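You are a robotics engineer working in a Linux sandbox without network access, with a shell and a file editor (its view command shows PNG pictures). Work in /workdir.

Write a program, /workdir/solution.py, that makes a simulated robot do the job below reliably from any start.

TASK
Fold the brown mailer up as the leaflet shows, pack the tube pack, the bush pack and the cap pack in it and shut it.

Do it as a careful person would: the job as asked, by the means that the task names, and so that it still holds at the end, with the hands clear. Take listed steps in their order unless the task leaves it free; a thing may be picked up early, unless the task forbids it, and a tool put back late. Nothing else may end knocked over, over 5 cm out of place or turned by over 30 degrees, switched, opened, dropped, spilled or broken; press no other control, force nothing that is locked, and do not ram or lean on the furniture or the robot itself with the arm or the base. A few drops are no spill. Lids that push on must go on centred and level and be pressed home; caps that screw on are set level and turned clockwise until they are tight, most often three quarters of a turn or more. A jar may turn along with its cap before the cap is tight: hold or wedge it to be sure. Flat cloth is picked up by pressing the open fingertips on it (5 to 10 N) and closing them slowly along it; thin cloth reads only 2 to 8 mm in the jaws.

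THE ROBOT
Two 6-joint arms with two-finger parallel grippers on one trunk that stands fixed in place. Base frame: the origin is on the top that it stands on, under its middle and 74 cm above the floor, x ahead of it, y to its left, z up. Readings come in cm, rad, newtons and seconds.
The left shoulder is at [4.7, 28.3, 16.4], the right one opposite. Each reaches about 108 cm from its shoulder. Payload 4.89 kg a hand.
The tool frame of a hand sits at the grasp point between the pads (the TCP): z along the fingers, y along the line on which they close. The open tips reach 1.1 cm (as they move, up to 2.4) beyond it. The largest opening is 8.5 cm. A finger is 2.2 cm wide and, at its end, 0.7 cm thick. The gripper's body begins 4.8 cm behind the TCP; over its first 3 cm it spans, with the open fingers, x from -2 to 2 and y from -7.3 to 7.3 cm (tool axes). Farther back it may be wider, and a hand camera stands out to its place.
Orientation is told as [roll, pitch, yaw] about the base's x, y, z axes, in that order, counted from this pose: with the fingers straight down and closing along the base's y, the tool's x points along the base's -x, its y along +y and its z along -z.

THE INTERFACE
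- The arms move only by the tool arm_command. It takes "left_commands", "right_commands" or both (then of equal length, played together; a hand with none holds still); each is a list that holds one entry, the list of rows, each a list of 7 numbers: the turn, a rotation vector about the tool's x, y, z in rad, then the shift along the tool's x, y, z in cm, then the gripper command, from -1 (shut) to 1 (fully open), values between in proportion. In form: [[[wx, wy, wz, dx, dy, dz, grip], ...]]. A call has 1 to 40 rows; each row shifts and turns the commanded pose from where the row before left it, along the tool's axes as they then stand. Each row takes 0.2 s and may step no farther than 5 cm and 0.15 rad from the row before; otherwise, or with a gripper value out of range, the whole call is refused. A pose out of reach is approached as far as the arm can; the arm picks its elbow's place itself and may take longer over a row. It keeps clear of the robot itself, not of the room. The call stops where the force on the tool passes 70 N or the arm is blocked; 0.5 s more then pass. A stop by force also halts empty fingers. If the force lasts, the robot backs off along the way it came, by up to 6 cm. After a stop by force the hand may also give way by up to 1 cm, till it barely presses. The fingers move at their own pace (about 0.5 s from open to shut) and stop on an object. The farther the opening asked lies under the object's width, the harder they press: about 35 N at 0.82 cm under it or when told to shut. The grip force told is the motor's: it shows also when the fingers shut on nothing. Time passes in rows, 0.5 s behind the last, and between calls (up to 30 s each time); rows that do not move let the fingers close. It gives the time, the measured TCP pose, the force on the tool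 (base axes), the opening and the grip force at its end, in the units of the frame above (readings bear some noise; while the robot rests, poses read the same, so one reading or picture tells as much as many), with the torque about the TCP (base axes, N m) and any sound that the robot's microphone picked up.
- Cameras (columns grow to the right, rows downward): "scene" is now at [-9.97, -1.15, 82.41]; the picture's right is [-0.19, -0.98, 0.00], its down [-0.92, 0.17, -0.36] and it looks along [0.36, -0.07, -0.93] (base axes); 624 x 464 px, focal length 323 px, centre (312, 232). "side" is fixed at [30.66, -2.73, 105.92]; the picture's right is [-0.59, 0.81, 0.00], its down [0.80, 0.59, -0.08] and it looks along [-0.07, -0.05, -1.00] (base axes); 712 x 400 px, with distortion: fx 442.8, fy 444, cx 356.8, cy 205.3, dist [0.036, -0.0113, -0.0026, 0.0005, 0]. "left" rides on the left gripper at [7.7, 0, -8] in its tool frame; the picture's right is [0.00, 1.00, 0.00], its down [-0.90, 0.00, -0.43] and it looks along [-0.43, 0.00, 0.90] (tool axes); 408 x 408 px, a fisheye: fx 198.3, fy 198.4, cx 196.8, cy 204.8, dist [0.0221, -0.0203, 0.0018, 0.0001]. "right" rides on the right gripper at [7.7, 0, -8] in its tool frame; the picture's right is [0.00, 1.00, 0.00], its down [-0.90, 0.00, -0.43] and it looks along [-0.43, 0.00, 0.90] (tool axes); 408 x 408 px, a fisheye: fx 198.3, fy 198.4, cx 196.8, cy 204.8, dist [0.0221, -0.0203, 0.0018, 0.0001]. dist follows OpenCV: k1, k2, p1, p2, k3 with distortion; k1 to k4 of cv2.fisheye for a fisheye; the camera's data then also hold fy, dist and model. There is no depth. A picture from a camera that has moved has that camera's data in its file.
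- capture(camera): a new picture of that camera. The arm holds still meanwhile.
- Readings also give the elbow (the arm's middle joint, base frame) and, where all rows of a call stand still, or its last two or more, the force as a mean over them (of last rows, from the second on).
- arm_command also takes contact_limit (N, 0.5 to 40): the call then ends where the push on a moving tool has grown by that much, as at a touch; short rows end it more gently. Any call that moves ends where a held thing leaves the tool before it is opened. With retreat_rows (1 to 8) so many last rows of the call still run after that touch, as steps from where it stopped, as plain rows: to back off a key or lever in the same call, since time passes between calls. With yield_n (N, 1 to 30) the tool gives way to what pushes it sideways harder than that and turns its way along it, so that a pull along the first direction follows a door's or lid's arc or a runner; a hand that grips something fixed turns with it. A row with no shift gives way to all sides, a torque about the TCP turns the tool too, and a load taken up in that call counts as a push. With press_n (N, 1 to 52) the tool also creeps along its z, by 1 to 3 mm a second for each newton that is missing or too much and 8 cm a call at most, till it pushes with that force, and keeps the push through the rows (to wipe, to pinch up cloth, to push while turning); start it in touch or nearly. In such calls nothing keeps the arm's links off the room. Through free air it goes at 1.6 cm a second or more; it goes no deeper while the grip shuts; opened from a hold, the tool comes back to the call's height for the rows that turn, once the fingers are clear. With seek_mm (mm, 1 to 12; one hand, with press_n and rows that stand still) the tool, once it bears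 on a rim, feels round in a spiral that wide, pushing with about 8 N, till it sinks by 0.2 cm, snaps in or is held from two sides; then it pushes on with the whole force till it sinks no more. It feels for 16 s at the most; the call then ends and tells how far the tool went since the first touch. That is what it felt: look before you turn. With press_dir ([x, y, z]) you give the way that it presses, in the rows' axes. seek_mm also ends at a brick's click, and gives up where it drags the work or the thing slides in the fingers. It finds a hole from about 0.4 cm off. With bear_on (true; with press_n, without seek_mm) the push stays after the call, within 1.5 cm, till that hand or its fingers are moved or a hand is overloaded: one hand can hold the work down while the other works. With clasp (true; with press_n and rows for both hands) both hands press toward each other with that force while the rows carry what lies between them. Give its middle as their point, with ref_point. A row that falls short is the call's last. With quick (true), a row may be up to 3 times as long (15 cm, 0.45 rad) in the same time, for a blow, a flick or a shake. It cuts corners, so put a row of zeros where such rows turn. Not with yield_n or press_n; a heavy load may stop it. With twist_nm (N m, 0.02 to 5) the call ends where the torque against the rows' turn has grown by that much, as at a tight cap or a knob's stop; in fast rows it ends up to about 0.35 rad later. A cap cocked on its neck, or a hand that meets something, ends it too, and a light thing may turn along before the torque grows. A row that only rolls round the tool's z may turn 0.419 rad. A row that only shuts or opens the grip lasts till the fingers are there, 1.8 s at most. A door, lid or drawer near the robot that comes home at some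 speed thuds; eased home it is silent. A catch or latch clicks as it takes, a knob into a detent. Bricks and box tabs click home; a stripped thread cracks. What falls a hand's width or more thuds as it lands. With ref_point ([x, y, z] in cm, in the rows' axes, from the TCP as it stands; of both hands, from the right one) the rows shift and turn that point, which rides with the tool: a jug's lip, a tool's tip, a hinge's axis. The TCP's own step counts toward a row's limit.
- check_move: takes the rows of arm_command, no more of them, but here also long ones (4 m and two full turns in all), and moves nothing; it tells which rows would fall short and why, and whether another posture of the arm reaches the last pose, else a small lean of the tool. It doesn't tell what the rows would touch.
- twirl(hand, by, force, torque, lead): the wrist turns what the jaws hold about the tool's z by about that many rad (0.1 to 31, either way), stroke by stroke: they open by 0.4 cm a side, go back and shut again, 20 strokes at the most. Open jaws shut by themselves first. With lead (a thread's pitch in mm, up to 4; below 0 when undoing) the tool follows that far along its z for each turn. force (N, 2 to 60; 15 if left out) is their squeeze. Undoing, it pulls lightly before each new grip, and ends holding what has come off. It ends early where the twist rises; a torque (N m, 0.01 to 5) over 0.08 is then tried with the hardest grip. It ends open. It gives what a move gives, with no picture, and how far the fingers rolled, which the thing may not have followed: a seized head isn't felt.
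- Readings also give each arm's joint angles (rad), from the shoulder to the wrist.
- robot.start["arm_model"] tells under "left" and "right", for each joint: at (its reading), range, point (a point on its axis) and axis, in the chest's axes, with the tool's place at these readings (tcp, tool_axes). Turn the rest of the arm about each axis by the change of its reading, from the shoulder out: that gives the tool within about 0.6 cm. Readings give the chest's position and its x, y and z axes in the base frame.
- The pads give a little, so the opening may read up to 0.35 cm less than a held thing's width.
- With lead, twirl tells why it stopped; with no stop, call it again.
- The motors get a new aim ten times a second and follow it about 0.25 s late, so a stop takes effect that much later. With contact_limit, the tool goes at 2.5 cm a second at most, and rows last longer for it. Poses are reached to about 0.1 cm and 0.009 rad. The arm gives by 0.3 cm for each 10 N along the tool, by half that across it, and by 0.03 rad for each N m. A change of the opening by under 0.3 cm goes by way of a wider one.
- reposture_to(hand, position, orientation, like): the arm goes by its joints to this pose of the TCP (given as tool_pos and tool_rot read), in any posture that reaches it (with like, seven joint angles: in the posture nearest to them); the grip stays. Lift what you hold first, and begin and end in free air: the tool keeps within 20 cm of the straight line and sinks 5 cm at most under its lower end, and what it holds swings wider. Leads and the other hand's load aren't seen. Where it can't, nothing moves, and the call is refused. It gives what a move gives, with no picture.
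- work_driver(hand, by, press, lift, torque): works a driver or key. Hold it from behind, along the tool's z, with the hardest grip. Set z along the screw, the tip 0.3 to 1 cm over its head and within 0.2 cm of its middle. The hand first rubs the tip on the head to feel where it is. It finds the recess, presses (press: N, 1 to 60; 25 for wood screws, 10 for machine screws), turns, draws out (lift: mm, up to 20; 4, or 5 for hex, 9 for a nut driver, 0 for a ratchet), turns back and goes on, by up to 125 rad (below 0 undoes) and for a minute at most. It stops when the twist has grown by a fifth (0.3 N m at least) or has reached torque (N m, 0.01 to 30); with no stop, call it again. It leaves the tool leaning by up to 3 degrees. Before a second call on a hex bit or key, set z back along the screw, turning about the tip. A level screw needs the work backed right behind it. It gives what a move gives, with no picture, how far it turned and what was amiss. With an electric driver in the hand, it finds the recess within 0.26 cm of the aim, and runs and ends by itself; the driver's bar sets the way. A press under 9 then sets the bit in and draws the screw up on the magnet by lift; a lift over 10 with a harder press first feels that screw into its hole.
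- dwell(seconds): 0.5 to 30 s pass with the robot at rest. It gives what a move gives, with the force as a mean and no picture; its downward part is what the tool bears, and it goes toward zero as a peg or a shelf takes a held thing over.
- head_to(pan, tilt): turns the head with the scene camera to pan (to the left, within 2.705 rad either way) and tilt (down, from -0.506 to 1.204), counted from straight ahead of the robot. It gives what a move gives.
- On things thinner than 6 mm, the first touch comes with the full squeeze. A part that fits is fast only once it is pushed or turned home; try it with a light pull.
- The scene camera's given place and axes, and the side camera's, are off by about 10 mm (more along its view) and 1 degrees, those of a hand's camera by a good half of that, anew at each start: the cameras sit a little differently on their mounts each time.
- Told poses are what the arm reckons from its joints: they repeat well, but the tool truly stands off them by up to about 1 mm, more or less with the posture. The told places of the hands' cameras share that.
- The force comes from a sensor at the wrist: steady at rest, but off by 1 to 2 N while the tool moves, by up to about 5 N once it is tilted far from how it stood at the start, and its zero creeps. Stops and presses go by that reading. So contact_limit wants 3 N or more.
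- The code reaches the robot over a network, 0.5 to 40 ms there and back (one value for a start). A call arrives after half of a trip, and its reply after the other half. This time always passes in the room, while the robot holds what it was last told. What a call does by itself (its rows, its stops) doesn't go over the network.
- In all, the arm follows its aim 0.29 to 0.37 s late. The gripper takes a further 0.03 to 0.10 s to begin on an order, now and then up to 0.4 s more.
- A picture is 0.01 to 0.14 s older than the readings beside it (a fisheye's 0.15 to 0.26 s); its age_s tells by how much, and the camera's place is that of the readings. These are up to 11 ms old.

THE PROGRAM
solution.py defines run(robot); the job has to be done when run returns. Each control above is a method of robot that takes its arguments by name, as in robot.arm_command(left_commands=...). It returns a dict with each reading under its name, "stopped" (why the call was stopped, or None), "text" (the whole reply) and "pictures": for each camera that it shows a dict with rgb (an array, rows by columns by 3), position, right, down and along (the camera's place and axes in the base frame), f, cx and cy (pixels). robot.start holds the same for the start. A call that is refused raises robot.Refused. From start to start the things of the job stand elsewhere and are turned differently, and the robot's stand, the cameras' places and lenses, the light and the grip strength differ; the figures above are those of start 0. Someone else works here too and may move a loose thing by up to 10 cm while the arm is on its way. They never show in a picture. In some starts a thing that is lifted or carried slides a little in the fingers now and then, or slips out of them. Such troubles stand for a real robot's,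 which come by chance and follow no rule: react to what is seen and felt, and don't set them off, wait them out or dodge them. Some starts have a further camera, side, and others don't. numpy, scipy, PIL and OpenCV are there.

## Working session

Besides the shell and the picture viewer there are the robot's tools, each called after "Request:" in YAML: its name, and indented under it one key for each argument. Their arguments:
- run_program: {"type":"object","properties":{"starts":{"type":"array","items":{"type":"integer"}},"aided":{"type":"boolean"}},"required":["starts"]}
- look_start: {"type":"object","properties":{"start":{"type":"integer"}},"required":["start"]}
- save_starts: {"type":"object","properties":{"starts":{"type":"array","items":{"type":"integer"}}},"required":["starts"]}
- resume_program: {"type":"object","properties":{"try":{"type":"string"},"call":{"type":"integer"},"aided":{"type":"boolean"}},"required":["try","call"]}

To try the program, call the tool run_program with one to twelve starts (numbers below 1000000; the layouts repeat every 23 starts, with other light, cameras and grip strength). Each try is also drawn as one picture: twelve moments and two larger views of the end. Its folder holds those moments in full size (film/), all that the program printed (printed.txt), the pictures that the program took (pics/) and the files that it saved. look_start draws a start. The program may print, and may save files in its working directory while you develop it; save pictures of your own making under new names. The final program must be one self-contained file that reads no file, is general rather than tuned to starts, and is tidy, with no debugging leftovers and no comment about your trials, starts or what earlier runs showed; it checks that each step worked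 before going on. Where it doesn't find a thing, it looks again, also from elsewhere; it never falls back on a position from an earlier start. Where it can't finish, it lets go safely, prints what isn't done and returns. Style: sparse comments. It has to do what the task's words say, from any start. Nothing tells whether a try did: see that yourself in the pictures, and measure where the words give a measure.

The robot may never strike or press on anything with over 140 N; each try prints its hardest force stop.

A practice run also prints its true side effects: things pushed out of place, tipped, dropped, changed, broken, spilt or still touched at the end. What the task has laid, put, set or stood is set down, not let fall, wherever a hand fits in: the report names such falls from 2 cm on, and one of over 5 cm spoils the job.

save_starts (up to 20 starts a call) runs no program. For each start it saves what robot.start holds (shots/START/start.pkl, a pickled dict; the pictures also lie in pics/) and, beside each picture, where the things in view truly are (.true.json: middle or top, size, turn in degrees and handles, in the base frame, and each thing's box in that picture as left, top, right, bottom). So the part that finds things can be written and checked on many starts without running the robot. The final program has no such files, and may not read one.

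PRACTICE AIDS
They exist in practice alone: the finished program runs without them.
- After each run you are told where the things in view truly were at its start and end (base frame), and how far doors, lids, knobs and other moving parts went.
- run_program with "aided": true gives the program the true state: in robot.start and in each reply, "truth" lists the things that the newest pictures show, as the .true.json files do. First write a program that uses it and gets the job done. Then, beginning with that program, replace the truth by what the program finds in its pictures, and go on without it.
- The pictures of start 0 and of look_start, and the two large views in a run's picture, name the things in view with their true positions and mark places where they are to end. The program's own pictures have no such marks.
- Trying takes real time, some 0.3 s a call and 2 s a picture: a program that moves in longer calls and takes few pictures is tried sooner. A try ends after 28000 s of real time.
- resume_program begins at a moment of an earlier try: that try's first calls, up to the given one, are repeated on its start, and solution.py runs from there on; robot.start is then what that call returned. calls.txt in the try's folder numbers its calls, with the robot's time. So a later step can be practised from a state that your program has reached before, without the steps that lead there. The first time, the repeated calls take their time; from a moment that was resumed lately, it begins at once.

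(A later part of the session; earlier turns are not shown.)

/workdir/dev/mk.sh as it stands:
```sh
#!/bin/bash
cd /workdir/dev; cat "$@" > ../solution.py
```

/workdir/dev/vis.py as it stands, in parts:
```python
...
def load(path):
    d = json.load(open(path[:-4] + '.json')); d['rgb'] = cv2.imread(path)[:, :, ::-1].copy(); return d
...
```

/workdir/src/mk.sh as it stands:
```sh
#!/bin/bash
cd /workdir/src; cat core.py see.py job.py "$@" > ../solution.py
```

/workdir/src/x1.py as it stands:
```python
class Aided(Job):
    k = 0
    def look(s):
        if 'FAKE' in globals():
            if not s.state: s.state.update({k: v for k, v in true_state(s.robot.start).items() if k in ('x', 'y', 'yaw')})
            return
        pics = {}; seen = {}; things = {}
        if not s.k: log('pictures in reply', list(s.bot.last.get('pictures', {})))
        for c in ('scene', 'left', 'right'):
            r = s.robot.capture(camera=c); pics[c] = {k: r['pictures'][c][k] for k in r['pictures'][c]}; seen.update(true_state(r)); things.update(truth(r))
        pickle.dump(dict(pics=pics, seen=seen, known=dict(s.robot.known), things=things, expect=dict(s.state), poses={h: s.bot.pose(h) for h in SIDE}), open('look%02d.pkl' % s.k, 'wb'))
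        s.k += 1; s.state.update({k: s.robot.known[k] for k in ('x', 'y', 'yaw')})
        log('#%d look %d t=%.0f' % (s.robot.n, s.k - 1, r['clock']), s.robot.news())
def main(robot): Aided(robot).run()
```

Request:
run_program:
  starts: [46,49,60,65]
  aided: true

```text
start 46: the program ran to its end; ended at 5 s after 5 calls; force stops 0; side effects: none; picture: runs/042_start46/film.png
truly, at the start (base frame, cm): brown mailer middle [27.7, -2.8, 0.2], turned 96.0 degrees; tube pack middle [18.3, -35.0, 0.9], turned 138.0 degrees; brown mailer inside top [27.3, -2.9, 0.3], turned 96.0 degrees; bush pack middle [11.9, 20.2, 0.9], turned 90.0 degrees; cap pack middle [3.0, 26.4, 0.9], turned 66.0 degrees; brown mailer right front ear middle [35.5, 10.6, 0.2], turned to -0.0 degrees (shut 90.0, open 0.0); brown mailer right inner wall middle [25.7, 17.8, 0.2], turned to 0.0 degrees (shut 90.0, open 0.0); brown mailer right wall top middle [26.1, 14.3, 0.2], turned to 0.0 degrees (shut 90.0, open 0.0); brown mailer right outer wall middle [26.4, 10.7, 0.2], turned to -0.0 degrees (shut 90.0, open 0.0); brown mailer front wall middle [36.8, -1.9, 0.2], turned to 0.0 degrees (shut 90.0, open 0.0); brown mailer left front ear middle [37.9, -14.5, 0.2], turned to -0.0 degrees (shut 90.0, open 0.0); brown mailer right back ear middle [17.5, 8.9, 0.2], turned to 0.0 degrees (shut 90.0, open 0.0)
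truly, at the end (base frame, cm): brown mailer middle [27.7, -2.8, 0.2], turned 96.0 degrees; tube pack middle [18.3, -35.0, 0.9], turned 138.0 degrees; brown mailer inside top [27.3, -2.9, 0.3], turned 96.0 degrees; bush pack middle [11.9, 20.2, 0.9], turned 90.0 degrees; cap pack middle [3.0, 26.4, 0.9], turned 66.0 degrees; brown mailer left outer wall middle [29.1, -16.4, 0.2], turned to -0.0 degrees (shut 90.0, open 0.0); brown mailer left wall top middle [29.4, -19.9, 0.2], turned to 0.0 degrees (shut 90.0, open 0.0); brown mailer right inner wall middle [25.7, 17.8, 0.2], turned to 0.0 degrees (shut 90.0, open 0.0); brown mailer right wall top middle [26.1, 14.3, 0.2], turned to 0.0 degrees (shut 90.0, open 0.0); brown mailer left inner wall middle [29.8, -23.4, 0.2], turned to 0.0 degrees (shut 90.0, open 0.0); brown mailer right outer wall middle [26.4, 10.7, 0.2], turned to -0.0 degrees (shut 90.0, open 0.0); brown mailer right front ear middle [35.5, 10.6, 0.2], turned to -0.0 degrees (shut 90.0, open 0.0); brown mailer left front ear middle [37.9, -14.5, 0.2], turned to -0.0 degrees (shut 90.0, open 0.0); brown mailer left back ear middle [20.0, -16.3, 0.2], turned to 0.0 degrees (shut 90.0, open 0.0); brown mailer right back ear middle [17.5, 8.9, 0.2], turned to 0.0 degrees (shut 90.0, open 0.0); brown mailer front wall middle [36.8, -1.9, 0.2], turned to 0.0 degrees (shut 90.0, open 0.0)
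truly, parts that move: brown mailer right front ear turns from 90 (shut) to 0 (open) degrees: -0 at the start, -0 to -0 on the way, -0 at the end; brown mailer right inner wall turns from 90 (shut) to 0 (open) degrees: 0 at the start, 0 to 0 on the way, 0 at the end; brown mailer right wall top turns from 90 (shut) to 0 (open) degrees: 0 at the start, 0 to 0 on the way, 0 at the end; brown mailer right outer wall turns from 90 (shut) to 0 (open) degrees: -0 at the start, -0 to -0 on the way, -0 at the end; brown mailer front wall turns from 90 (shut) to 0 (open) degrees: 0 at the start, 0 to 0 on the way, 0 at the end; brown mailer left front ear turns from 90 (shut) to 0 (open) degrees: -0 at the start, -0 to -0 on the way, -0 at the end; brown mailer right back ear turns from 90 (shut) to 0 (open) degrees: 0 at the start, 0 to 0 on the way, 0 at the end; brown mailer left outer wall turns from 90 (shut) to 0 (open) degrees: -0 at the start, -0 to -0 on the way, -0 at the end

start 49: the program ran to its end; ended at 4 s after 5 calls; force stops 0; side effects: none; picture: runs/042_start49/film.png
truly, at the start (base frame, cm): brown mailer middle [23.0, -5.2, 0.2], turned 72.0 degrees; tube pack middle [27.6, -39.1, 0.9], turned 12.0 degrees; brown mailer inside top [22.7, -5.1, 0.3], turned 72.0 degrees; bush pack middle [6.7, 19.9, 0.9], turned 172.0 degrees; cap pack middle [23.2, 27.8, 0.9], turned 78.0 degrees; brown mailer front wall middle [31.7, -8.1, 0.2], turned to 0.0 degrees (shut 90.0, open 0.0); brown mailer left front ear middle [27.6, -20.0, 0.2], turned to -0.0 degrees (shut 90.0, open 0.0); brown mailer right inner wall middle [29.5, 14.5, 0.2], turned to 0.0 degrees (shut 90.0, open 0.0); brown mailer right front ear middle [35.6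, 4.0, 0.2], turned to -0.0 degrees (shut 90.0, open 0.0); brown mailer right wall top middle [28.4, 11.1, 0.2], turned to 0.0 degrees (shut 90.0, open 0.0); brown mailer right outer wall middle [27.3, 7.7, 0.2], turned to -0.0 degrees (shut 90.0, open 0.0)
truly, at the end (base frame, cm): brown mailer middle [23.0, -5.2, 0.2], turned 72.0 degrees; tube pack middle [27.6, -39.1, 0.9], turned 12.0 degrees; brown mailer inside top [22.7, -5.1, 0.3], turned 72.0 degrees; bush pack middle [6.7, 19.9, 0.9], turned 172.0 degrees; cap pack middle [23.2, 27.8, 0.9], turned 78.0 degrees; brown mailer right inner wall middle [29.5, 14.5, 0.2], turned to 0.0 degrees (shut 90.0, open 0.0); brown mailer left front ear middle [27.6, -20.0, 0.2], turned to -0.0 degrees (shut 90.0, open 0.0); brown mailer right wall top middle [28.4, 11.1, 0.2], turned to 0.0 degrees (shut 90.0, open 0.0); brown mailer front wall middle [31.7, -8.1, 0.2], turned to 0.0 degrees (shut 90.0, open 0.0); brown mailer right outer wall middle [27.3, 7.7, 0.2], turned to -0.0 degrees (shut 90.0, open 0.0); brown mailer left outer wall middle [18.8, -18.1, 0.2], turned to -0.0 degrees (shut 90.0, open 0.0); brown mailer left wall top middle [17.6, -21.5, 0.2], turned to 0.0 degrees (shut 90.0, open 0.0); brown mailer right back ear middle [18.4, 9.6, 0.2], turned to 0.0 degrees (shut 90.0, open 0.0); brown mailer right front ear middle [35.6, 4.0, 0.2], turned to -0.0 degrees (shut 90.0, open 0.0); brown mailer left inner wall middle [16.5, -24.8, 0.2], turned to 0.0 degrees (shut 90.0, open 0.0); brown mailer left back ear middle [10.5, -14.3, 0.2], turned to 0.0 degrees (shut 90.0, open 0.0)
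truly, parts that move: brown mailer front wall turns from 90 (shut) to 0 (open) degrees: 0 at the start, 0 to 0 on the way, 0 at the end; brown mailer left front ear turns from 90 (shut) to 0 (open) degrees: -0 at the start, -0 to -0 on the way, -0 at the end; brown mailer right inner wall turns from 90 (shut) to 0 (open) degrees: 0 at the start, 0 to 0 on the way, 0 at the end; brown mailer right front ear turns from 90 (shut) to 0 (open) degrees: -0 at the start, -0 to -0 on the way, -0 at the end; brown mailer right wall top turns from 90 (shut) to 0 (open) degrees: 0 at the start, 0 to 0 on the way, 0 at the end; brown mailer right outer wall turns from 90 (shut) to 0 (open) degrees: -0 at the start, -0 to -0 on the way, -0 at the end; brown mailer left outer wall turns from 90 (shut) to 0 (open) degrees: -0 at the start, -0 to -0 on the way, -0 at the end; brown mailer left wall top turns from 90 (shut) to 0 (open) degrees: 0 at the start, 0 to 0 on the way, 0 at the end

start 60: the program ran to its end; ended at 5 s after 5 calls; force stops 0; side effects: none; picture: runs/042_start60/film.png
truly, at the start (base frame, cm): brown mailer middle [28.3, -0.1, 0.2], turned 112.0 degrees; tube pack middle [20.3, -38.3, 0.9], turned -66.0 degrees; brown mailer inside top [28.0, -0.3, 0.3], turned 112.0 degrees; bush pack middle [33.7, 33.8, 0.9], turned -144.0 degrees; cap pack middle [9.0, 24.4, 0.9], turned -53.0 degrees; brown mailer left front ear middle [41.4, -8.5, 0.2], turned to -0.0 degrees (shut 90.0, open 0.0); brown mailer left inner wall middle [36.0, -19.4, 0.2], turned to 0.0 degrees (shut 90.0, open 0.0); brown mailer left wall top middle [34.7, -16.1, 0.2], turned to 0.0 degrees (shut 90.0, open 0.0); brown mailer left outer wall middle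 [33.4, -12.8, 0.2], turned to -0.0 degrees (shut 90.0, open 0.0); brown mailer front wall middle [36.8, 3.2, 0.2], turned to 0.0 degrees (shut 90.0, open 0.0); brown mailer left back ear middle [24.6, -15.2, 0.2], turned to 0.0 degrees (shut 90.0, open 0.0)
truly, at the end (base frame, cm): brown mailer middle [28.3, -0.1, 0.2], turned 112.0 degrees; tube pack middle [20.3, -38.3, 0.9], turned -66.0 degrees; brown mailer inside top [28.0, -0.3, 0.3], turned 112.0 degrees; bush pack middle [33.7, 33.8, 0.9], turned -144.0 degrees; cap pack middle [9.0, 24.4, 0.9], turned -53.0 degrees; brown mailer right front ear middle [32.0, 14.9, 0.2], turned to -0.0 degrees (shut 90.0, open 0.0); brown mailer left wall top middle [34.7, -16.1, 0.2], turned to 0.0 degrees (shut 90.0, open 0.0); brown mailer left outer wall middle [33.4, -12.8, 0.2], turned to -0.0 degrees (shut 90.0, open 0.0); brown mailer left back ear middle [24.6, -15.2, 0.2], turned to 0.0 degrees (shut 90.0, open 0.0); brown mailer left inner wall middle [36.0, -19.4, 0.2], turned to 0.0 degrees (shut 90.0, open 0.0); brown mailer right outer wall middle [23.3, 12.5, 0.2], turned to -0.0 degrees (shut 90.0, open 0.0); brown mailer right wall top middle [22.0, 15.9, 0.2], turned to 0.0 degrees (shut 90.0, open 0.0); brown mailer right inner wall middle [20.7, 19.1, 0.2], turned to 0.0 degrees (shut 90.0, open 0.0); brown mailer left lid wing middle [15.7, -17.6, 0.2], turned to 0.0 degrees (shut 90.0, open 0.0); brown mailer left front ear middle [41.4, -8.5, 0.2], turned to -0.0 degrees (shut 90.0, open 0.0); brown mailer front wall middle [36.8, 3.2, 0.2], turned to 0.0 degrees (shut 90.0, open 0.0)
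truly, parts that move: brown mailer left front ear turns from 90 (shut) to 0 (open) degrees: -0 at the start, -0 to -0 on the way, -0 at the end; brown mailer left inner wall turns from 90 (shut) to 0 (open) degrees: 0 at the start, 0 to 0 on the way, 0 at the end; brown mailer left wall top turns from 90 (shut) to 0 (open) degrees: 0 at the start, 0 to 0 on the way, 0 at the end; brown mailer left outer wall turns from 90 (shut) to 0 (open) degrees: -0 at the start, -0 to -0 on the way, -0 at the end; brown mailer front wall turns from 90 (shut) to 0 (open) degrees: 0 at the start, 0 to 0 on the way, 0 at the end; brown mailer left back ear turns from 90 (shut) to 0 (open) degrees: 0 at the start, 0 to 0 on the way, 0 at the end; brown mailer right front ear turns from 90 (shut) to 0 (open) degrees: -0 at the start, -0 to -0 on the way, -0 at the end; brown mailer right outer wall turns from 90 (shut) to 0 (open) degrees: -0 at the start, -0 to -0 on the way, -0 at the end

start 65: the program ran to its end; ended at 5 s after 5 calls; force stops 0; side effects: none; picture: runs/042_start65/film.png
truly, at the start (base frame, cm): brown mailer middle [20.8, -0.7, 0.2], turned 92.0 degrees; tube pack middle [23.4, -35.9, 0.9], turned 176.0 degrees; brown mailer inside top [20.4, -0.8, 0.3], turned 92.0 degrees; bush pack middle [31.1, 32.9, 0.9], turned 94.0 degrees; cap pack middle [8.5, 29.1, 0.9], turned 14.0 degrees; brown mailer left front ear middle [30.2, -13.1, 0.2], turned to -0.0 degrees (shut 90.0, open 0.0); brown mailer front wall middle [29.9, -0.5, 0.2], turned to 0.0 degrees (shut 90.0, open 0.0)
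truly, at the end (base frame, cm): brown mailer middle [20.8, -0.7, 0.2], turned 92.0 degrees; tube pack middle [23.4, -35.9, 0.9], turned 176.0 degrees; brown mailer inside top [20.4, -0.8, 0.3], turned 92.0 degrees; bush pack middle [31.1, 32.9, 0.9], turned 94.0 degrees; cap pack middle [8.5, 29.1, 0.9], turned 14.0 degrees; brown mailer left front ear middle [30.2, -13.1, 0.2], turned to -0.0 degrees (shut 90.0, open 0.0); brown mailer right front ear middle [29.4, 12.2, 0.2], turned to -0.0 degrees (shut 90.0, open 0.0); brown mailer left wall top middle [21.3, -17.9, 0.2], turned to 0.0 degrees (shut 90.0, open 0.0); brown mailer left outer wall middle [21.2, -14.3, 0.2], turned to -0.0 degrees (shut 90.0, open 0.0); brown mailer right wall top middle [20.2, 16.4, 0.2], turned to 0.0 degrees (shut 90.0, open 0.0); brown mailer left inner wall middle [21.4, -21.4, 0.2], turned to 0.0 degrees (shut 90.0, open 0.0); brown mailer right inner wall middle [20.1, 20.0, 0.2], turned to 0.0 degrees (shut 90.0, open 0.0); brown mailer right outer wall middle [20.3, 12.9, 0.2], turned to -0.0 degrees (shut 90.0, open 0.0); brown mailer front wall middle [29.9, -0.5, 0.2], turned to 0.0 degrees (shut 90.0, open 0.0); brown mailer left back ear middle [12.1, -13.6, 0.2], turned to 0.0 degrees (shut 90.0, open 0.0); brown mailer right back ear middle [11.4, 11.6, 0.2], turned to 0.0 degrees (shut 90.0, open 0.0)
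truly, parts that move: brown mailer left front ear turns from 90 (shut) to 0 (open) degrees: -0 at the start, -0 to -0 on the way, -0 at the end; brown mailer front wall turns from 90 (shut) to 0 (open) degrees: 0 at the start, 0 to 0 on the way, 0 at the end; brown mailer right front ear turns from 90 (shut) to 0 (open) degrees: -0 at the start, -0 to -0 on the way, -0 at the end; brown mailer left wall top turns from 90 (shut) to 0 (open) degrees: 0 at the start, 0 to 0 on the way, 0 at the end; brown mailer left outer wall turns from 90 (shut) to 0 (open) degrees: -0 at the start, -0 to -0 on the way, -0 at the end; brown mailer left inner wall turns from 90 (shut) to 0 (open) degrees: 0 at the start, 0 to 0 on the way, 0 at the end; brown mailer right wall top turns from 90 (shut) to 0 (open) degrees: 0 at the start, 0 to 0 on the way, 0 at the end; brown mailer right inner wall turns from 90 (shut) to 0 (open) degrees: 0 at the start, 0 to 0 on the way, 0 at the end
```

```bash
cd /workdir; cat runs/042_start46/log.txt; ls runs/042_start46 runs/042_start46/pics; python3 -c "
import pickle
s=pickle.load(open('shots/0/start.pkl','rb'))
print(type(s['pictures']['left']), {k:(v if k!='rgb' else v.shape) for k,v in s['pictures']['left'].items()})
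print({k:(v if k!='rgb' else v.shape) for k,v in s['pictures']['scene'].items()})
print({k:(v if k!='rgb' else v.shape) for k,v in s['pictures']['side'].items()})
print(list(s))
"
```

```text
#1 survey+2 l r @27.7,-2.8,96   
pictures in reply []
    self.survey()
    ~~~~~~~~~~~^^
  File "solution.py", line 647, in survey
    self.look()
    ~~~~~~~~~^^
  File "solution.py", line 759, in look
    log('#%d look %d t=%.0f' % (s.robot.n, s.k - 1, r['clock']), s.robot.news())
                                                    ~^^^^^^^^^
KeyError: 'clock'

real 7
runs/042_start46:
calls.txt
film
film.png
log.txt
look00.pkl
pics
printed.txt
solution.py

runs/042_start46/pics:
000_left.json
000_left.png
000_right.json
000_right.png
000_scene.json
000_scene.png
000_side.json
000_side.png
003_scene.json
003_scene.png
004_left.json
004_left.png
005_right.json
005_right.png
<class 'dict'> {'position': array([42.76, 24.3 , 34.23]), 'right': array([ 0.0011,  1.    , -0.0028]), 'down': array([9.032e-01, 2.000e-04, 4.292e-01]), 'along': array([ 0.4292, -0.0029, -0.9032]), 'f': 198.3, 'cx': 196.8, 'cy': 204.8, 'fy': 198.4, 'dist': array([ 0.0221, -0.0203,  0.0018,  0.0001]), 'model': 'fisheye', 'age_s': 0.177, 'rgb': (408, 408, 3)}
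{'position': array([-9.97, -1.15, 82.41]), 'right': array([-0.1875, -0.9823,  0.    ]), 'down': array([-0.9155,  0.1748, -0.3624]), 'along': array([ 0.3559, -0.0679, -0.932 ]), 'f': 323.4, 'cx': 312.0, 'cy': 232.0, 'age_s': 0.036, 'rgb': (464, 624, 3)}
{'position': array([ 30.66,  -2.73, 105.92]), 'right': array([-0.5901,  0.8074,  0.    ]), 'down': array([ 0.8045,  0.588 , -0.0845]), 'along': array([-0.0683, -0.0499, -0.9964]), 'f': 442.8, 'cx': 356.8, 'cy': 205.3, 'fy': 444.0, 'dist': array([ 0.036 , -0.0113, -0.0026,  0.0005,  0.    ]), 'model': 'radial', 'age_s': 0.038, 'rgb': (400, 712, 3)}
['stopped', 'text', 'clock', 'left_tool_pos', 'left_tool_rot', 'left_ft_force', 'left_ft_torque', 'left_opening', 'left_gripper_force', 'left_joint angles', 'left_elbow', 'right_tool_pos', 'right_tool_rot', 'right_ft_force', 'right_ft_torque', 'right_opening', 'right_gripper_force', 'right_joint angles', 'right_elbow', 'chest position', 'chest axes', 'head pan, tilt', 'pictures', 'arm_model']
```

```bash
cd /workdir/src; sed -i "s/r\['clock'\])/s.bot.last.get('clock', 0))/" x1.py; ./mk.sh dev.py x1.py; python3 - <<'E'
import pickle
d=pickle.load(open('/workdir/runs/042_start46/look00.pkl','rb'))
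print(d['pics']['left'].keys())
E
```

```text
dict_keys(['position', 'right', 'down', 'along', 'f', 'cx', 'cy', 'fy', 'dist', 'model', 'age_s', 'rgb'])
```

Request:
run_program:
  starts: [46,49,60,65]
  aided: true

```text
start 46: the program ran to its end; ended at 289 s after 139 calls; force stops 0; side effects: mailer flap is still touched; mailer right side is still touched; mailer right inner is still touched; picture: runs/043_start46/film.png
truly, at the start (base frame, cm): brown mailer middle [27.7, -2.8, 0.2], turned 96.0 degrees; tube pack middle [18.3, -35.0, 0.9], turned 138.0 degrees; brown mailer inside top [27.3, -2.9, 0.3], turned 96.0 degrees; bush pack middle [11.9, 20.2, 0.9], turned 90.0 degrees; cap pack middle [3.0, 26.4, 0.9], turned 66.0 degrees; brown mailer right front ear middle [35.5, 10.6, 0.2], turned to -0.0 degrees (shut 90.0, open 0.0); brown mailer right inner wall middle [25.7, 17.8, 0.2], turned to 0.0 degrees (shut 90.0, open 0.0); brown mailer right wall top middle [26.1, 14.3, 0.2], turned to 0.0 degrees (shut 90.0, open 0.0); brown mailer right outer wall middle [26.4, 10.7, 0.2], turned to -0.0 degrees (shut 90.0, open 0.0); brown mailer front wall middle [36.8, -1.9, 0.2], turned to 0.0 degrees (shut 90.0, open 0.0); brown mailer left front ear middle [37.9, -14.5, 0.2], turned to -0.0 degrees (shut 90.0, open 0.0); brown mailer right back ear middle [17.5, 8.9, 0.2], turned to 0.0 degrees (shut 90.0, open 0.0)
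truly, at the end (base frame, cm): brown mailer middle [30.1, 0.0, 0.3], turned 90.0 degrees; tube pack middle [18.3, -35.0, 0.9], turned 138.0 degrees; brown mailer inside top [29.7, 0.0, 0.4], turned 90.0 degrees; bush pack middle [11.9, 20.2, 0.9], turned 90.0 degrees; cap pack middle [3.0, 26.4, 0.9], turned 66.0 degrees; brown mailer right inner wall middle [30.1, 9.7, 4.0], turned to 119.5 degrees (shut 90.0, open 0.0); brown mailer right outer wall middle [30.1, 10.3, 3.6], turned to 90.4 degrees (shut 90.0, open 0.0); brown mailer right wall top middle [30.1, 9.9, 7.0], turned to 60.1 degrees (shut 90.0, open 0.0); brown mailer right front ear middle [33.7, 10.0, 3.8], turned to 90.0 degrees (shut 90.0, open 0.0); brown mailer tuck flap middle [26.0, -0.2, 18.9], turned to 76.2 degrees (shut 90.0, open 0.0); brown mailer right back ear middle [26.5, 10.0, 3.8], turned to 89.9 degrees (shut 90.0, open 0.0); brown mailer lid middle [23.3, -0.1, 12.5], turned to 4.9 degrees (shut 90.0, open 0.0); brown mailer right lid wing middle [23.4, 11.5, 12.6], turned to 0.2 degrees (shut 90.0, open 0.0); brown mailer left lid wing middle [23.3, -11.7, 12.4], turned to 0.6 degrees (shut 90.0, open 0.0); brown mailer front wall middle [36.3, 0.0, 3.5], turned to 83.6 degrees (shut 90.0, open 0.0); brown mailer back wall middle [23.8, 0.0, 3.5], turned to 83.7 degrees (shut 90.0, open 0.0)
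truly, parts that move: brown mailer right front ear turns from 90 (shut) to 0 (open) degrees: -0 at the start, -24.3 to 148.2 on the way, 90 at the end; brown mailer right inner wall turns from 90 (shut) to 0 (open) degrees: 0 at the start, 0 to 143.1 on the way, 119.5 at the end; brown mailer right wall top turns from 90 (shut) to 0 (open) degrees: 0 at the start, -0.2 to 69.4 on the way, 60.1 at the end; brown mailer right outer wall turns from 90 (shut) to 0 (open) degrees: -0 at the start, -2.2 to 90.5 on the way, 90.4 at the end; brown mailer front wall turns from 90 (shut) to 0 (open) degrees: 0 at the start, -17.7 to 143.8 on the way, 83.6 at the end; brown mailer left front ear turns from 90 (shut) to 0 (open) degrees: -0 at the start, -16.5 to 149 on the way, 86.1 at the end; brown mailer right back ear turns from 90 (shut) to 0 (open) degrees: 0 at the start, -0.3 to 131.6 on the way, 89.9 at the end; brown mailer left outer wall turns from 90 (shut) to 0 (open) degrees: -0 at the start, -1.5 to 90.4 on the way, 50.8 at the end

start 49: the program ran to its end; ended at 342 s after 161 calls; force stops 0; side effects: none; picture: runs/043_start49/film.png
truly, at the start (base frame, cm): brown mailer middle [23.0, -5.2, 0.2], turned 72.0 degrees; tube pack middle [27.6, -39.1, 0.9], turned 12.0 degrees; brown mailer inside top [22.7, -5.1, 0.3], turned 72.0 degrees; bush pack middle [6.7, 19.9, 0.9], turned 172.0 degrees; cap pack middle [23.2, 27.8, 0.9], turned 78.0 degrees; brown mailer front wall middle [31.7, -8.1, 0.2], turned to 0.0 degrees (shut 90.0, open 0.0); brown mailer left front ear middle [27.6, -20.0, 0.2], turned to -0.0 degrees (shut 90.0, open 0.0); brown mailer right inner wall middle [29.5, 14.5, 0.2], turned to 0.0 degrees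 (shut 90.0, open 0.0); brown mailer right front ear middle [35.6, 4.0, 0.2], turned to -0.0 degrees (shut 90.0, open 0.0); brown mailer right wall top middle [28.4, 11.1, 0.2], turned to 0.0 degrees (shut 90.0, open 0.0); brown mailer right outer wall middle [27.3, 7.7, 0.2], turned to -0.0 degrees (shut 90.0, open 0.0)
truly, at the end (base frame, cm): brown mailer middle [29.0, -0.3, 0.2], turned 90.0 degrees; tube pack middle [27.6, -39.1, 0.9], turned 12.0 degrees; brown mailer inside top [28.6, -0.3, 0.3], turned 90.0 degrees; bush pack middle [6.7, 19.9, 0.9], turned 172.0 degrees; cap pack middle [23.2, 27.8, 0.9], turned 78.0 degrees; brown mailer left wall top middle [28.9, -10.3, 6.7], turned to 83.4 degrees (shut 90.0, open 0.0); brown mailer right wall top middle [29.0, 9.8, 6.7], turned to 79.9 degrees (shut 90.0, open 0.0); brown mailer left front ear middle [32.5, -10.3, 3.5], turned to 89.5 degrees (shut 90.0, open 0.0); brown mailer right front ear middle [32.6, 9.7, 3.5], turned to 89.5 degrees (shut 90.0, open 0.0); brown mailer left outer wall middle [28.9, -10.6, 3.4], turned to 89.6 degrees (shut 90.0, open 0.0); brown mailer left lid wing middle [28.5, -9.5, 4.1], turned to 89.0 degrees (shut 90.0, open 0.0); brown mailer left inner wall middle [28.9, -9.9, 3.5], turned to 96.0 degrees (shut 90.0, open 0.0); brown mailer right outer wall middle [29.0, 10.1, 3.4], turned to 89.6 degrees (shut 90.0, open 0.0); brown mailer right lid wing middle [28.6, 9.0, 4.1], turned to 89.0 degrees (shut 90.0, open 0.0); brown mailer right inner wall middle [29.0, 9.4, 3.6], turned to 99.4 degrees (shut 90.0, open 0.0); brown mailer left back ear middle [25.5, -10.3, 3.4], turned to 89.5 degrees (shut 90.0, open 0.0)
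truly, parts that move: brown mailer front wall turns from 90 (shut) to 0 (open) degrees: 0 at the start, -16.9 to 146 on the way, 84.4 at the end; brown mailer left front ear turns from 90 (shut) to 0 (open) degrees: -0 at the start, -22.2 to 149.6 on the way, 89.5 at the end; brown mailer right inner wall turns from 90 (shut) to 0 (open) degrees: 0 at the start, 0 to 143.1 on the way, 99.4 at the end; brown mailer right front ear turns from 90 (shut) to 0 (open) degrees: -0 at the start, -26.1 to 148.9 on the way, 89.5 at the end; brown mailer right wall top turns from 90 (shut) to 0 (open) degrees: 0 at the start, -0.2 to 86.4 on the way, 79.9 at the end; brown mailer right outer wall turns from 90 (shut) to 0 (open) degrees: -0 at the start, -0.1 to 90.5 on the way, 89.6 at the end; brown mailer left outer wall turns from 90 (shut) to 0 (open) degrees: -0 at the start, -2 to 90.4 on the way, 89.6 at the end; brown mailer left wall top turns from 90 (shut) to 0 (open) degrees: 0 at the start, -0.3 to 87.3 on the way, 83.4 at the end

start 60: the program ran to its end; ended at 295 s after 143 calls; force stops 0; side effects: none; picture: runs/043_start60/film.png
truly, at the start (base frame, cm): brown mailer middle [28.3, -0.1, 0.2], turned 112.0 degrees; tube pack middle [20.3, -38.3, 0.9], turned -66.0 degrees; brown mailer inside top [28.0, -0.3, 0.3], turned 112.0 degrees; bush pack middle [33.7, 33.8, 0.9], turned -144.0 degrees; cap pack middle [9.0, 24.4, 0.9], turned -53.0 degrees; brown mailer left front ear middle [41.4, -8.5, 0.2], turned to -0.0 degrees (shut 90.0, open 0.0); brown mailer left inner wall middle [36.0, -19.4, 0.2], turned to 0.0 degrees (shut 90.0, open 0.0); brown mailer left wall top middle [34.7, -16.1, 0.2], turned to 0.0 degrees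 (shut 90.0, open 0.0); brown mailer left outer wall middle [33.4, -12.8, 0.2], turned to -0.0 degrees (shut 90.0, open 0.0); brown mailer front wall middle [36.8, 3.2, 0.2], turned to 0.0 degrees (shut 90.0, open 0.0); brown mailer left back ear middle [24.6, -15.2, 0.2], turned to 0.0 degrees (shut 90.0, open 0.0)
truly, at the end (base frame, cm): brown mailer middle [32.7, 9.1, 0.2], turned 106.0 degrees; tube pack middle [20.3, -38.3, 0.9], turned -66.0 degrees; brown mailer inside top [32.3, 9.0, 0.3], turned 106.0 degrees; bush pack middle [33.7, 33.8, 0.9], turned -144.0 degrees; cap pack middle [9.0, 24.4, 0.9], turned -53.0 degrees; brown mailer right lid wing middle [19.7, 17.4, 11.7], turned to 0.2 degrees (shut 90.0, open 0.0); brown mailer tuck flap middle [22.6, 6.2, 19.3], turned to 57.3 degrees (shut 90.0, open 0.0); brown mailer left lid wing middle [26.1, -4.9, 11.7], turned to 0.6 degrees (shut 90.0, open 0.0); brown mailer right inner wall middle [29.4, 20.5, 7.1], turned to 74.2 degrees (shut 90.0, open 0.0); brown mailer lid middle [22.9, 6.3, 11.6], turned to 0.4 degrees (shut 90.0, open 0.0); brown mailer right wall top middle [28.6, 23.2, 5.4], turned to 31.5 degrees (shut 90.0, open 0.0); brown mailer right back ear middle [25.2, 18.1, 4.0], turned to 72.9 degrees (shut 90.0, open 0.0); brown mailer right outer wall middle [29.2, 21.1, 2.6], turned to 48.8 degrees (shut 90.0, open 0.0); brown mailer right front ear middle [33.3, 19.8, 3.5], turned to 86.4 degrees (shut 90.0, open 0.0); brown mailer left inner wall middle [35.9, -2.1, 6.8], turned to 75.1 degrees (shut 90.0, open 0.0); brown mailer left wall top middle [36.7, -5.0, 5.4], turned to 36.5 degrees (shut 90.0, open 0.0)
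truly, parts that move: brown mailer left front ear turns from 90 (shut) to 0 (open) degrees: -0 at the start, -23.4 to 149.7 on the way, 85.8 at the end; brown mailer left inner wall turns from 90 (shut) to 0 (open) degrees: 0 at the start, 0 to 144.8 on the way, 75.1 at the end; brown mailer left wall top turns from 90 (shut) to 0 (open) degrees: 0 at the start, -0.3 to 76.8 on the way, 36.5 at the end; brown mailer left outer wall turns from 90 (shut) to 0 (open) degrees: -0 at the start, -2.8 to 90.5 on the way, 50.5 at the end; brown mailer front wall turns from 90 (shut) to 0 (open) degrees: 0 at the start, -18.2 to 146.5 on the way, 84.4 at the end; brown mailer left back ear turns from 90 (shut) to 0 (open) degrees: 0 at the start, 0 to 129.6 on the way, 72.8 at the end; brown mailer right front ear turns from 90 (shut) to 0 (open) degrees: -0 at the start, -27.6 to 150 on the way, 86.4 at the end; brown mailer right outer wall turns from 90 (shut) to 0 (open) degrees: -0 at the start, -2 to 90.8 on the way, 48.8 at the end

start 65: the program ran to its end; ended at 99 s after 50 calls; force stops 0; side effects: mailer right side is still touched; mailer right inner is still touched; picture: runs/043_start65/film.png
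truly, at the start (base frame, cm): brown mailer middle [20.8, -0.7, 0.2], turned 92.0 degrees; tube pack middle [23.4, -35.9, 0.9], turned 176.0 degrees; brown mailer inside top [20.4, -0.8, 0.3], turned 92.0 degrees; bush pack middle [31.1, 32.9, 0.9], turned 94.0 degrees; cap pack middle [8.5, 29.1, 0.9], turned 14.0 degrees; brown mailer left front ear middle [30.2, -13.1, 0.2], turned to -0.0 degrees (shut 90.0, open 0.0); brown mailer front wall middle [29.9, -0.5, 0.2], turned to 0.0 degrees (shut 90.0, open 0.0)
truly, at the end (base frame, cm): brown mailer middle [20.6, -0.7, 0.2], turned 92.0 degrees; tube pack middle [23.4, -35.9, 0.9], turned 176.0 degrees; brown mailer inside top [20.2, -0.7, 0.3], turned 92.0 degrees; bush pack middle [31.1, 32.9, 0.9], turned 94.0 degrees; cap pack middle [8.5, 29.1, 0.9], turned 14.0 degrees; brown mailer right wall top middle [20.1, 16.5, 0.1], turned to -0.0 degrees (shut 90.0, open 0.0); brown mailer right outer wall middle [20.2, 12.9, 0.2], turned to -0.0 degrees (shut 90.0, open 0.0); brown mailer right inner wall middle [20.0, 20.0, 0.2], turned to 0.1 degrees (shut 90.0, open 0.0); brown mailer left wall top middle [21.1, -17.9, 0.2], turned to -0.0 degrees (shut 90.0, open 0.0); brown mailer left outer wall middle [21.0, -14.3, 0.2], turned to 0.0 degrees (shut 90.0, open 0.0); brown mailer left inner wall middle [21.2, -21.4, 0.2], turned to -0.0 degrees (shut 90.0, open 0.0); brown mailer left back ear middle [12.0, -13.6, 0.2], turned to 0.1 degrees (shut 90.0, open 0.0); brown mailer right back ear middle [11.2, 11.7, 0.2], turned to 0.0 degrees (shut 90.0, open 0.0); brown mailer right front ear middle [29.2, 12.2, 0.2], turned to 0.0 degrees (shut 90.0, open 0.0); brown mailer left front ear middle [30.0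, -13.0, 0.2], turned to 0.0 degrees (shut 90.0, open 0.0); brown mailer left lid wing middle [2.7, -12.8, 0.2], turned to 0.0 degrees (shut 90.0, open 0.0)
truly, parts that move: brown mailer left front ear turns from 90 (shut) to 0 (open) degrees: -0 at the start, -0 to -0 on the way, 0 at the end; brown mailer front wall turns from 90 (shut) to 0 (open) degrees: 0 at the start, 0 to 0.3 on the way, 0.1 at the end; brown mailer right front ear turns from 90 (shut) to 0 (open) degrees: -0 at the start, -0 to -0 on the way, 0 at the end; brown mailer left wall top turns from 90 (shut) to 0 (open) degrees: 0 at the start, 0 to 0 on the way, -0 at the end; brown mailer left outer wall turns from 90 (shut) to 0 (open) degrees: -0 at the start, -0 to 0.1 on the way, 0 at the end; brown mailer left inner wall turns from 90 (shut) to 0 (open) degrees: 0 at the start, 0 to 0 on the way, -0 at the end; brown mailer right wall top turns from 90 (shut) to 0 (open) degrees: 0 at the start, 0 to 0 on the way, -0 at the end; brown mailer right inner wall turns from 90 (shut) to 0 (open) degrees: 0 at the start, 0 to 0.1 on the way, 0.1 at the end
```

```bash
cd /workdir; cat runs/043_start46/log.txt | cut -c1-170; echo; head -30 runs/043_start65/log.txt | cut -c1-170; tail -2 runs/043*/log.txt
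```

```text
#1 survey+2 l r @27.7,-2.8,96   
pictures in reply []
#5 look 0 t=4 
#6 survey+6 l r   
#9 look 1 t=8 
#10 raise_front+13 r l   
#13 look 2 t=14 
#14 raise_front+15 r e-0.0,0.0,1.2 F-5,-5,33   
#15 lift+2 l   
#16 lift+3 l F-2,1,4   
#17 lift+6 l   
#18 lift+7 l e0.3,0.1,0.0 F11,3,-1   
#19 lift+14 l F4,0,1 FR=91   
#20 raise_front+17 l r FR=44   
#21 grip_front+3 l r   
#24 look 3 t=34 
#25 grip_front+4 l   
#26 grip_front+5 l F1,1,4 op0.28 FR=90   
#27 drag+5 l F-2,-1,3 op0.32 @36.5,-0.1,90   
#28 raise_back+6 r   
#29 raise_back+7 r e-0.0,-0.0,0.9 F-2,-6,23   
#30 raise_back+13 l e0.1,0.0,0.3 F4,-0,2 op0.32 @27.7,0.0,91 FR=-7 BA=118   
#31 raise_back+14 r   
#32 raise_back+16 l e0.0,-0.0,0.4 F1,-0,8 op0.28 @26.0,-0.1,90 FR=-18 BA=137   
#34 raise_back+18 l op0.28 @36.5,-0.1,90 FR=89 BA=66   
#35 drag+5 l op0.28 @30.8,-0.1,90   
#36 drag+7 l @29.2,-0.1,91 FR=45   
#37 hold_flap+3 l r   
#40 look 4 t=76 
#41 hold_flap+4 l e0.0,0.0,1.1 F-8,3,30 op7.24   
#42 set_front+10 r   
#43 set_front+11 r e0.4,0.0,0.8 F11,-4,16 FR=142 FE+=-19 FE-=-9   
#45 set_front+13 r FR=84 FE+=-10 FE-=-4   
#46 back_ear+10 r   
#47 back_ear+11 r BE-=131   
#49 back_ear+13 r BE-=74   
#50 front_ear+7 r op0.38 FR=89 FE-=2   
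#51 front_ear+8 r FE-=149   
#53 front_ear+10 r FR=84 FE-=86   
#54 leave_flap+2 l   
#55 hold_flap+3 r l   
#58 look 5 t=128 
#59 hold_flap+4 r e-0.0,0.0,1.2 F-5,-6,31 op7.07 @29.6,-0.2,93   
#60 back_ear+10 l   
#61 back_ear+11 l BE+=132   
#63 back_ear+13 l BE+=74   
#64 front_ear+7 l FR=91 FE+=-2   
#65 front_ear+8 l FE+=148   
#67 front_ear+10 l FE+=86   
#70 look 6 t=158 
#71 crease_inner+2 l   
#72 lift+2 l   
#73 lift+3 l F-2,1,4   
#74 lift+6 l   
#75 lift+7 l e-0.1,0.5,0.1 F-0,20,1   
#76 lift+14 l e-0.0,-0.0,0.3 F-2,1,5 T+=5 I+=93   
#77 crease_inner+9 l @30.6,-0.1,90 T+=9 I+=143   
#78 crease_inner+10 l T+=1 I+=73   
#79 crease_outer+2 l I+=85   
#80 crease_outer+3 l e-0.1,0.3,0.0 F-1,12,0 I+=94   
#81 crease_outer+4 l F-2,6,1 FE+=90 BE+=90 O+=90 I+=74   
#82 crease_outer+5 l BE+=74 O+=42   
#83 leave_flap+2 r   
#84 hold_lid+2 r FR=84 BA=62 FE+=86   
#87 look 7 t=194 
#88 hold_lid+2 r   
#91 look 8 t=196 
#92 hold_lid+5 r op0.28 @31.6,-0.4,90 BA=84 LI=3 TU=3 O+=35   
#95 look 9 t=201 
#96 roll+9 l   
#97 roll+10 l F-3,2,1 FE+=89 BE+=89 O+=89 T+=5 I+=122   
#99 roll+13 l F-2,2,3 T+=58   
#101 roll+14 l e0.2,-0.0,1.1 F-8,6,34 op1.05 T+=69 I+=110   
#102 roll+15 l @31.1,-0.4,90 T+=50   
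#103 hold_wall+1 l op0.91 @32.4,-0.4,90 T+=58 I+=121   
#104 leave_lid+2 r   
#105 square_up+2 l op0.91 @30.3,-0.1,90   
#108 look 10 t=228 
#109 crease_inner+2 r   
#110 lift+2 r   
#111 lift+3 r e0.1,0.0,0.2 F-2,-0,8   
#112 lift+6 r   
#113 lift+7 r F-0,-9,4 @30.2,0.2,90   
#114 lift+14 r O-=6 T-=13 I-=80   
#115 crease_inner+9 r O-=2 I-=143   
#116 crease_inner+10 r T-=2 I-=73   
#117 crease_outer+2 r I-=84   
#118 crease_outer+3 r F-1,-6,4 I-=92   
#119 crease_outer+4 r FE-=90 BE-=90 O-=90 I-=74   
#120 crease_outer+5 r   
#123 look 11 t=257 
#124 roll+9 r O-=42   
#127 roll+10 r O-=88 T-=6 I-=123   
#129 roll+13 r op2.31 T-=50   
#131 roll+14 r e0.2,0.1,1.1 F-4,-1,33 op1.08 T-=69 I-=109   
#132 roll+15 r T-=51   
#133 leave_wall+1 r FE-=86 O-=51 T-=34 I-=76   
#136 look 12 t=281 
#137 fold_tuck+7 r   
#139 fold_tuck+8 r F2,-2,2 TU=76   LEFT
  File "solution.py", line 709, in f
    s.n += 1; r = getattr(s._r, k)(**kw); s.reply = r; s.known.update(true_state(r))
                  ~~~~~~~~~~~~~~~~^^^^^^
           ~~~~~~~~~~~~^^
Refused: row 1 steps farther than a row can; nothing moved

real 431

#1 survey+2 l r @20.8,-0.7,92   
pictures in reply []
#5 look 0 t=4 
#6 survey+6 l r   
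#9 look 1 t=8 
#10 raise_front+13 r l   
#13 look 2 t=14 
#14 raise_front+15 r e0.1,0.1,1.3 F-6,-5,39   
#15 lift+2 l   
#16 lift+3 l e-0.0,-0.0,0.3 F-1,1,6   
#17 lift+6 l   
#18 lift+7 l e0.3,0.0,0.1 F9,-2,0   
#19 lift+14 l   
#20 raise_front+17 l r   
#21 grip_front+3 l r   
#24 look 3 t=34 
#25 grip_front+4 l   
#26 grip_front+5 l   
#27 drag+5 l   
#28 raise_back+6 r   
#29 raise_back+7 r e0.0,0.0,0.9 F-4,-5,24   
#30 raise_back+13 l   
#31 raise_back+14 r   
#32 raise_back+16 l   
#34 raise_back+18 l   
#35 drag+5 l   
#36 drag+7 l   
#37 hold_flap+3 l r   
#40 look 4 t=76 
#41 hold_flap+3 l r   tail: option used in invalid context -- 2
```

```bash
cd /workdir; sed -n '/crease_inner+2 l/,$p' runs/043_start49/log.txt | cut -c1-170; echo; sed -n '/look 6/,$p' runs/043_start60/log.txt | cut -c1-170
```

```text
#71 crease_inner+2 l   
#72 lift+2 l   
#73 lift+3 l F-1,0,3   
#74 lift+6 l   
#75 lift+7 l e0.0,0.5,0.0 F-0,18,-1   
#76 lift+14 l e0.0,-0.1,0.3 F2,1,4 T+=5 I+=94   
#77 crease_inner+9 l @30.6,0.1,89 T+=9 I+=143   
#78 crease_inner+10 l T+=1 I+=73   
#79 crease_outer+2 l I+=85   
#80 crease_outer+3 l e-0.0,0.3,0.0 F1,13,1 I+=94   
#81 crease_outer+4 l F2,8,1 BE+=90 O+=90 I+=74   
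#82 crease_outer+5 l FE+=88 BE+=74 O+=43   
#83 leave_flap+2 r   
#84 hold_lid+2 r FR=85   
#87 look 7 t=191 
#88 hold_lid+5 r op0.28 @31.7,-0.2,89 BA=84 LI=3 TU=4 O+=34   
#91 look 8 t=196 
#92 roll+9 l   
#93 roll+10 l BE+=89 O+=89 T+=6 I+=122   
#95 roll+13 l e0.1,-0.1,0.3 F0,-4,4 op1.04 T+=56   
#97 roll+14 l e0.2,-0.1,0.9 F-2,2,27 T+=86 I+=94  heard: click, click 
#98 roll+15 l @31.3,-0.3,89 T+=84   
#99 hold_wall+1 l op0.95 I+=97   
#100 leave_lid+2 r TU=1   
#101 square_up+2 l op0.95 @29.1,0.0,90   
#104 look 9 t=221 
#105 crease_inner+2 r   
#106 lift+2 r   
#107 lift+3 r e-0.0,-0.1,0.3 F-2,-0,10   
#108 lift+6 r   
#109 lift+7 r e-0.1,-0.3,0.0 F0,-7,1   
#110 lift+13 r e-0.0,-0.4,0.0 F0,-13,4 @29.1,0.3,90   
#111 lift+14 r @29.1,0.0,90 O-=8 T-=12 I-=83   
#112 crease_inner+9 r O-=1 T-=9 I-=144   
#113 crease_inner+10 r T-=1 I-=73   
#114 crease_outer+2 r I-=84   
#115 crease_outer+3 r F-1,-6,4 I-=92   
#116 crease_outer+4 r FE-=90 BE-=90 O-=90 I-=74   
#117 crease_outer+5 r   
#120 look 10 t=251 
#121 roll+9 r F1,-1,-3 O-=42   
#122 roll+10 r F2,-2,-2 O-=88 T-=6 I-=125   
#124 roll+13 r F2,2,1 op1.12 T-=53   
#127 roll+14 r e0.1,0.0,1.0 F-2,-4,28 T-=87 I-=93  heard: click, click 
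#128 roll+15 r F2,-2,-2   
#129 leave_wall+1 r   
#132 look 11 t=272 
#133 fold_tuck+7 r   
#134 fold_tuck+8 r F5,-4,-1 op0.28 TU=111   
#136 fold_tuck+10 r F2,-1,-3 LI=-0 TU=62   
#137 leave_wall+1 l   
   MARGIN fold_wings+7 right 25 26 0.0 [ 22.5 -17.2  19.4]
#138 fold_wings+7 l r F-0,-4,1   
#141 look 12 t=295 
   MARGIN fold_wings+8 right 0 20 0.0 [ 22.5 -17.2  19.4]
#142 fold_wings+8 l F2,2,-0 op0.28 r F2,-3,-4 @30.0,-0.2,91 LI=6 W+=101 W-=99   
#143 fold_wings+9 l op0.28 r F2,-4,-4 op0.28 W+=98 W-=96   
#144 fold_wings+10 l F3,1,-0 op0.31 r F4,-5,5 op0.31 @29.5,-0.2,91 T+=80 W+=93 T-=84 W-=92   
#146 fold_wings+12 l F2,-0,-2 r F4,-4,-3 W+=84 W-=83   
#147 fold_wings+13 l r F2,-1,-4   
#148 shut+15 r F-1,0,3 l BA=88 LI=30   
#151 look 13 t=316 
#152 shut+16 r F-1,0,3 l   
#153 shut+17 r F4,-2,-2 @28.8,-0.2,89 LI=72 TU=100 W+=89 W-=89   
#154 shut+18 r TU=96   
#155 shut+19 r LI=93 TU=86   
#157 shut+21 r   
#158 shut+22 r l I-=96   
#161 look 14 t=342 
real 511

#70 look 6 t=155 
#71 crease_inner+2 l   
#72 lift+2 l   
#73 lift+3 l F-2,1,5   
#74 lift+6 l   
#75 lift+7 l e-0.0,0.4,0.1 F-1,18,4   
#76 lift+14 l e0.0,-0.1,0.3 F-1,1,7 T+=4 I+=93   
#77 crease_inner+9 l @31.1,-0.1,89 FE+=86 T+=9 I+=143   
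#78 crease_inner+10 l T+=1 I+=73   
#79 crease_outer+2 l I+=85   
#80 crease_outer+3 l F-1,12,0 I+=94   
#81 crease_outer+4 l F-0,5,0 FE+=97 BE+=91 O+=91 I+=74   
#82 crease_outer+5 l FE+=86 BE+=73 O+=42   
#83 leave_flap+2 r   
#84 hold_lid+2 r FR=85   
#87 look 7 t=190 
#88 hold_lid+2 r   
#91 look 8 t=192 
#92 hold_lid+5 r F-1,-1,6 op0.29 @32.7,-0.4,89 BA=81 LI=3 TU=5 O+=35   
#95 look 9 t=197 
#96 roll+9 l   
#97 roll+10 l FE+=90 BE+=90 O+=90 T+=5 I+=123   
#98 roll+13 l F3,2,5 T+=58   
#100 roll+14 l e0.2,-0.1,1.1 F-3,2,34 op1.04 T+=65 I+=114   
#101 roll+15 l @32.4,-0.4,89 T+=48   
#102 hold_wall+1 l op0.91 @33.3,-0.4,89 T+=58 I+=122   
#103 leave_lid+2 r e-0.2,-0.1,0.2 TU=1   
#104 square_up+2 l op0.91 @30.3,0.0,90   
#107 look 10 t=222 
#108 crease_inner+2 r   
#109 lift+2 r   
#110 lift+3 r e0.1,0.0,0.3 F-3,-1,10 O-=-3   
#111 lift+6 r   
#112 lift+7 r e0.1,-0.3,-0.0 F-1,-9,0 @30.1,0.3,90 O-=0   
#113 lift+14 r @30.2,0.0,90 O-=5 T-=14 I-=82   
#114 crease_inner+9 r O-=0 T-=11 I-=145   
#115 crease_inner+10 r T-=4 I-=74   
#116 crease_outer+2 r I-=83   
#117 crease_outer+3 r F-0,-6,1 I-=90   
#118 crease_outer+4 r F-0,-6,1 FE-=90 BE-=90 O-=90 I-=75   
#119 crease_outer+5 r T+=60   
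#122 look 11 t=251 
#123 roll+9 r O-=42   
#124 roll+10 r O-=89 T-=8 I-=123   
#126 roll+13 r F1,3,4 T-=56   
#128 roll+14 r e0.2,0.0,1.1 F-4,5,35 T-=77 I-=103   
#129 roll+15 r T-=57 I-=108   
#130 leave_wall+1 r FE-=86 O-=50 T-=36 I-=76   
#133 look 12 t=271 
#134 fold_tuck+7 r   
#135 fold_tuck+8 r F1,2,3 op0.32 TU=110   
#137 fold_tuck+10 r TU=61   
#138 leave_wall+1 l @32.9,2.9,87 T+=42 I+=105   
#139 fold_wings+7 l r F0,1,4 @32.7,9.1,106 BA=69 TU=57 FE+=86 BE+=73 O+=49 T+=32 I+=74 BE-=73   
#142 look 13 t=293 
   MARGIN fold_wings+7 left 4 6 -50.0 [21.7 23.6 22. ]
   STOP stopped in row 4 (left hand): the arm was blocked (upper arm on something outside); the co
#143 fold_wings+7 l r F-0,1,3   
  File "solution.py", line 207, in move
    self.play(path, **kw)
    ~~~~~~~~~^^^^^^^^^^^^
  File "solution.py", line 731, in _devplay
    try: _play(s, path, **kw)
         ~~~~~^^^^^^^^^^^^^^^
  File "solution.py", line 239, in play
    raise Stuck('a hand was blocked')
<run_path>.Stuck: a hand was blocked

real 448
```

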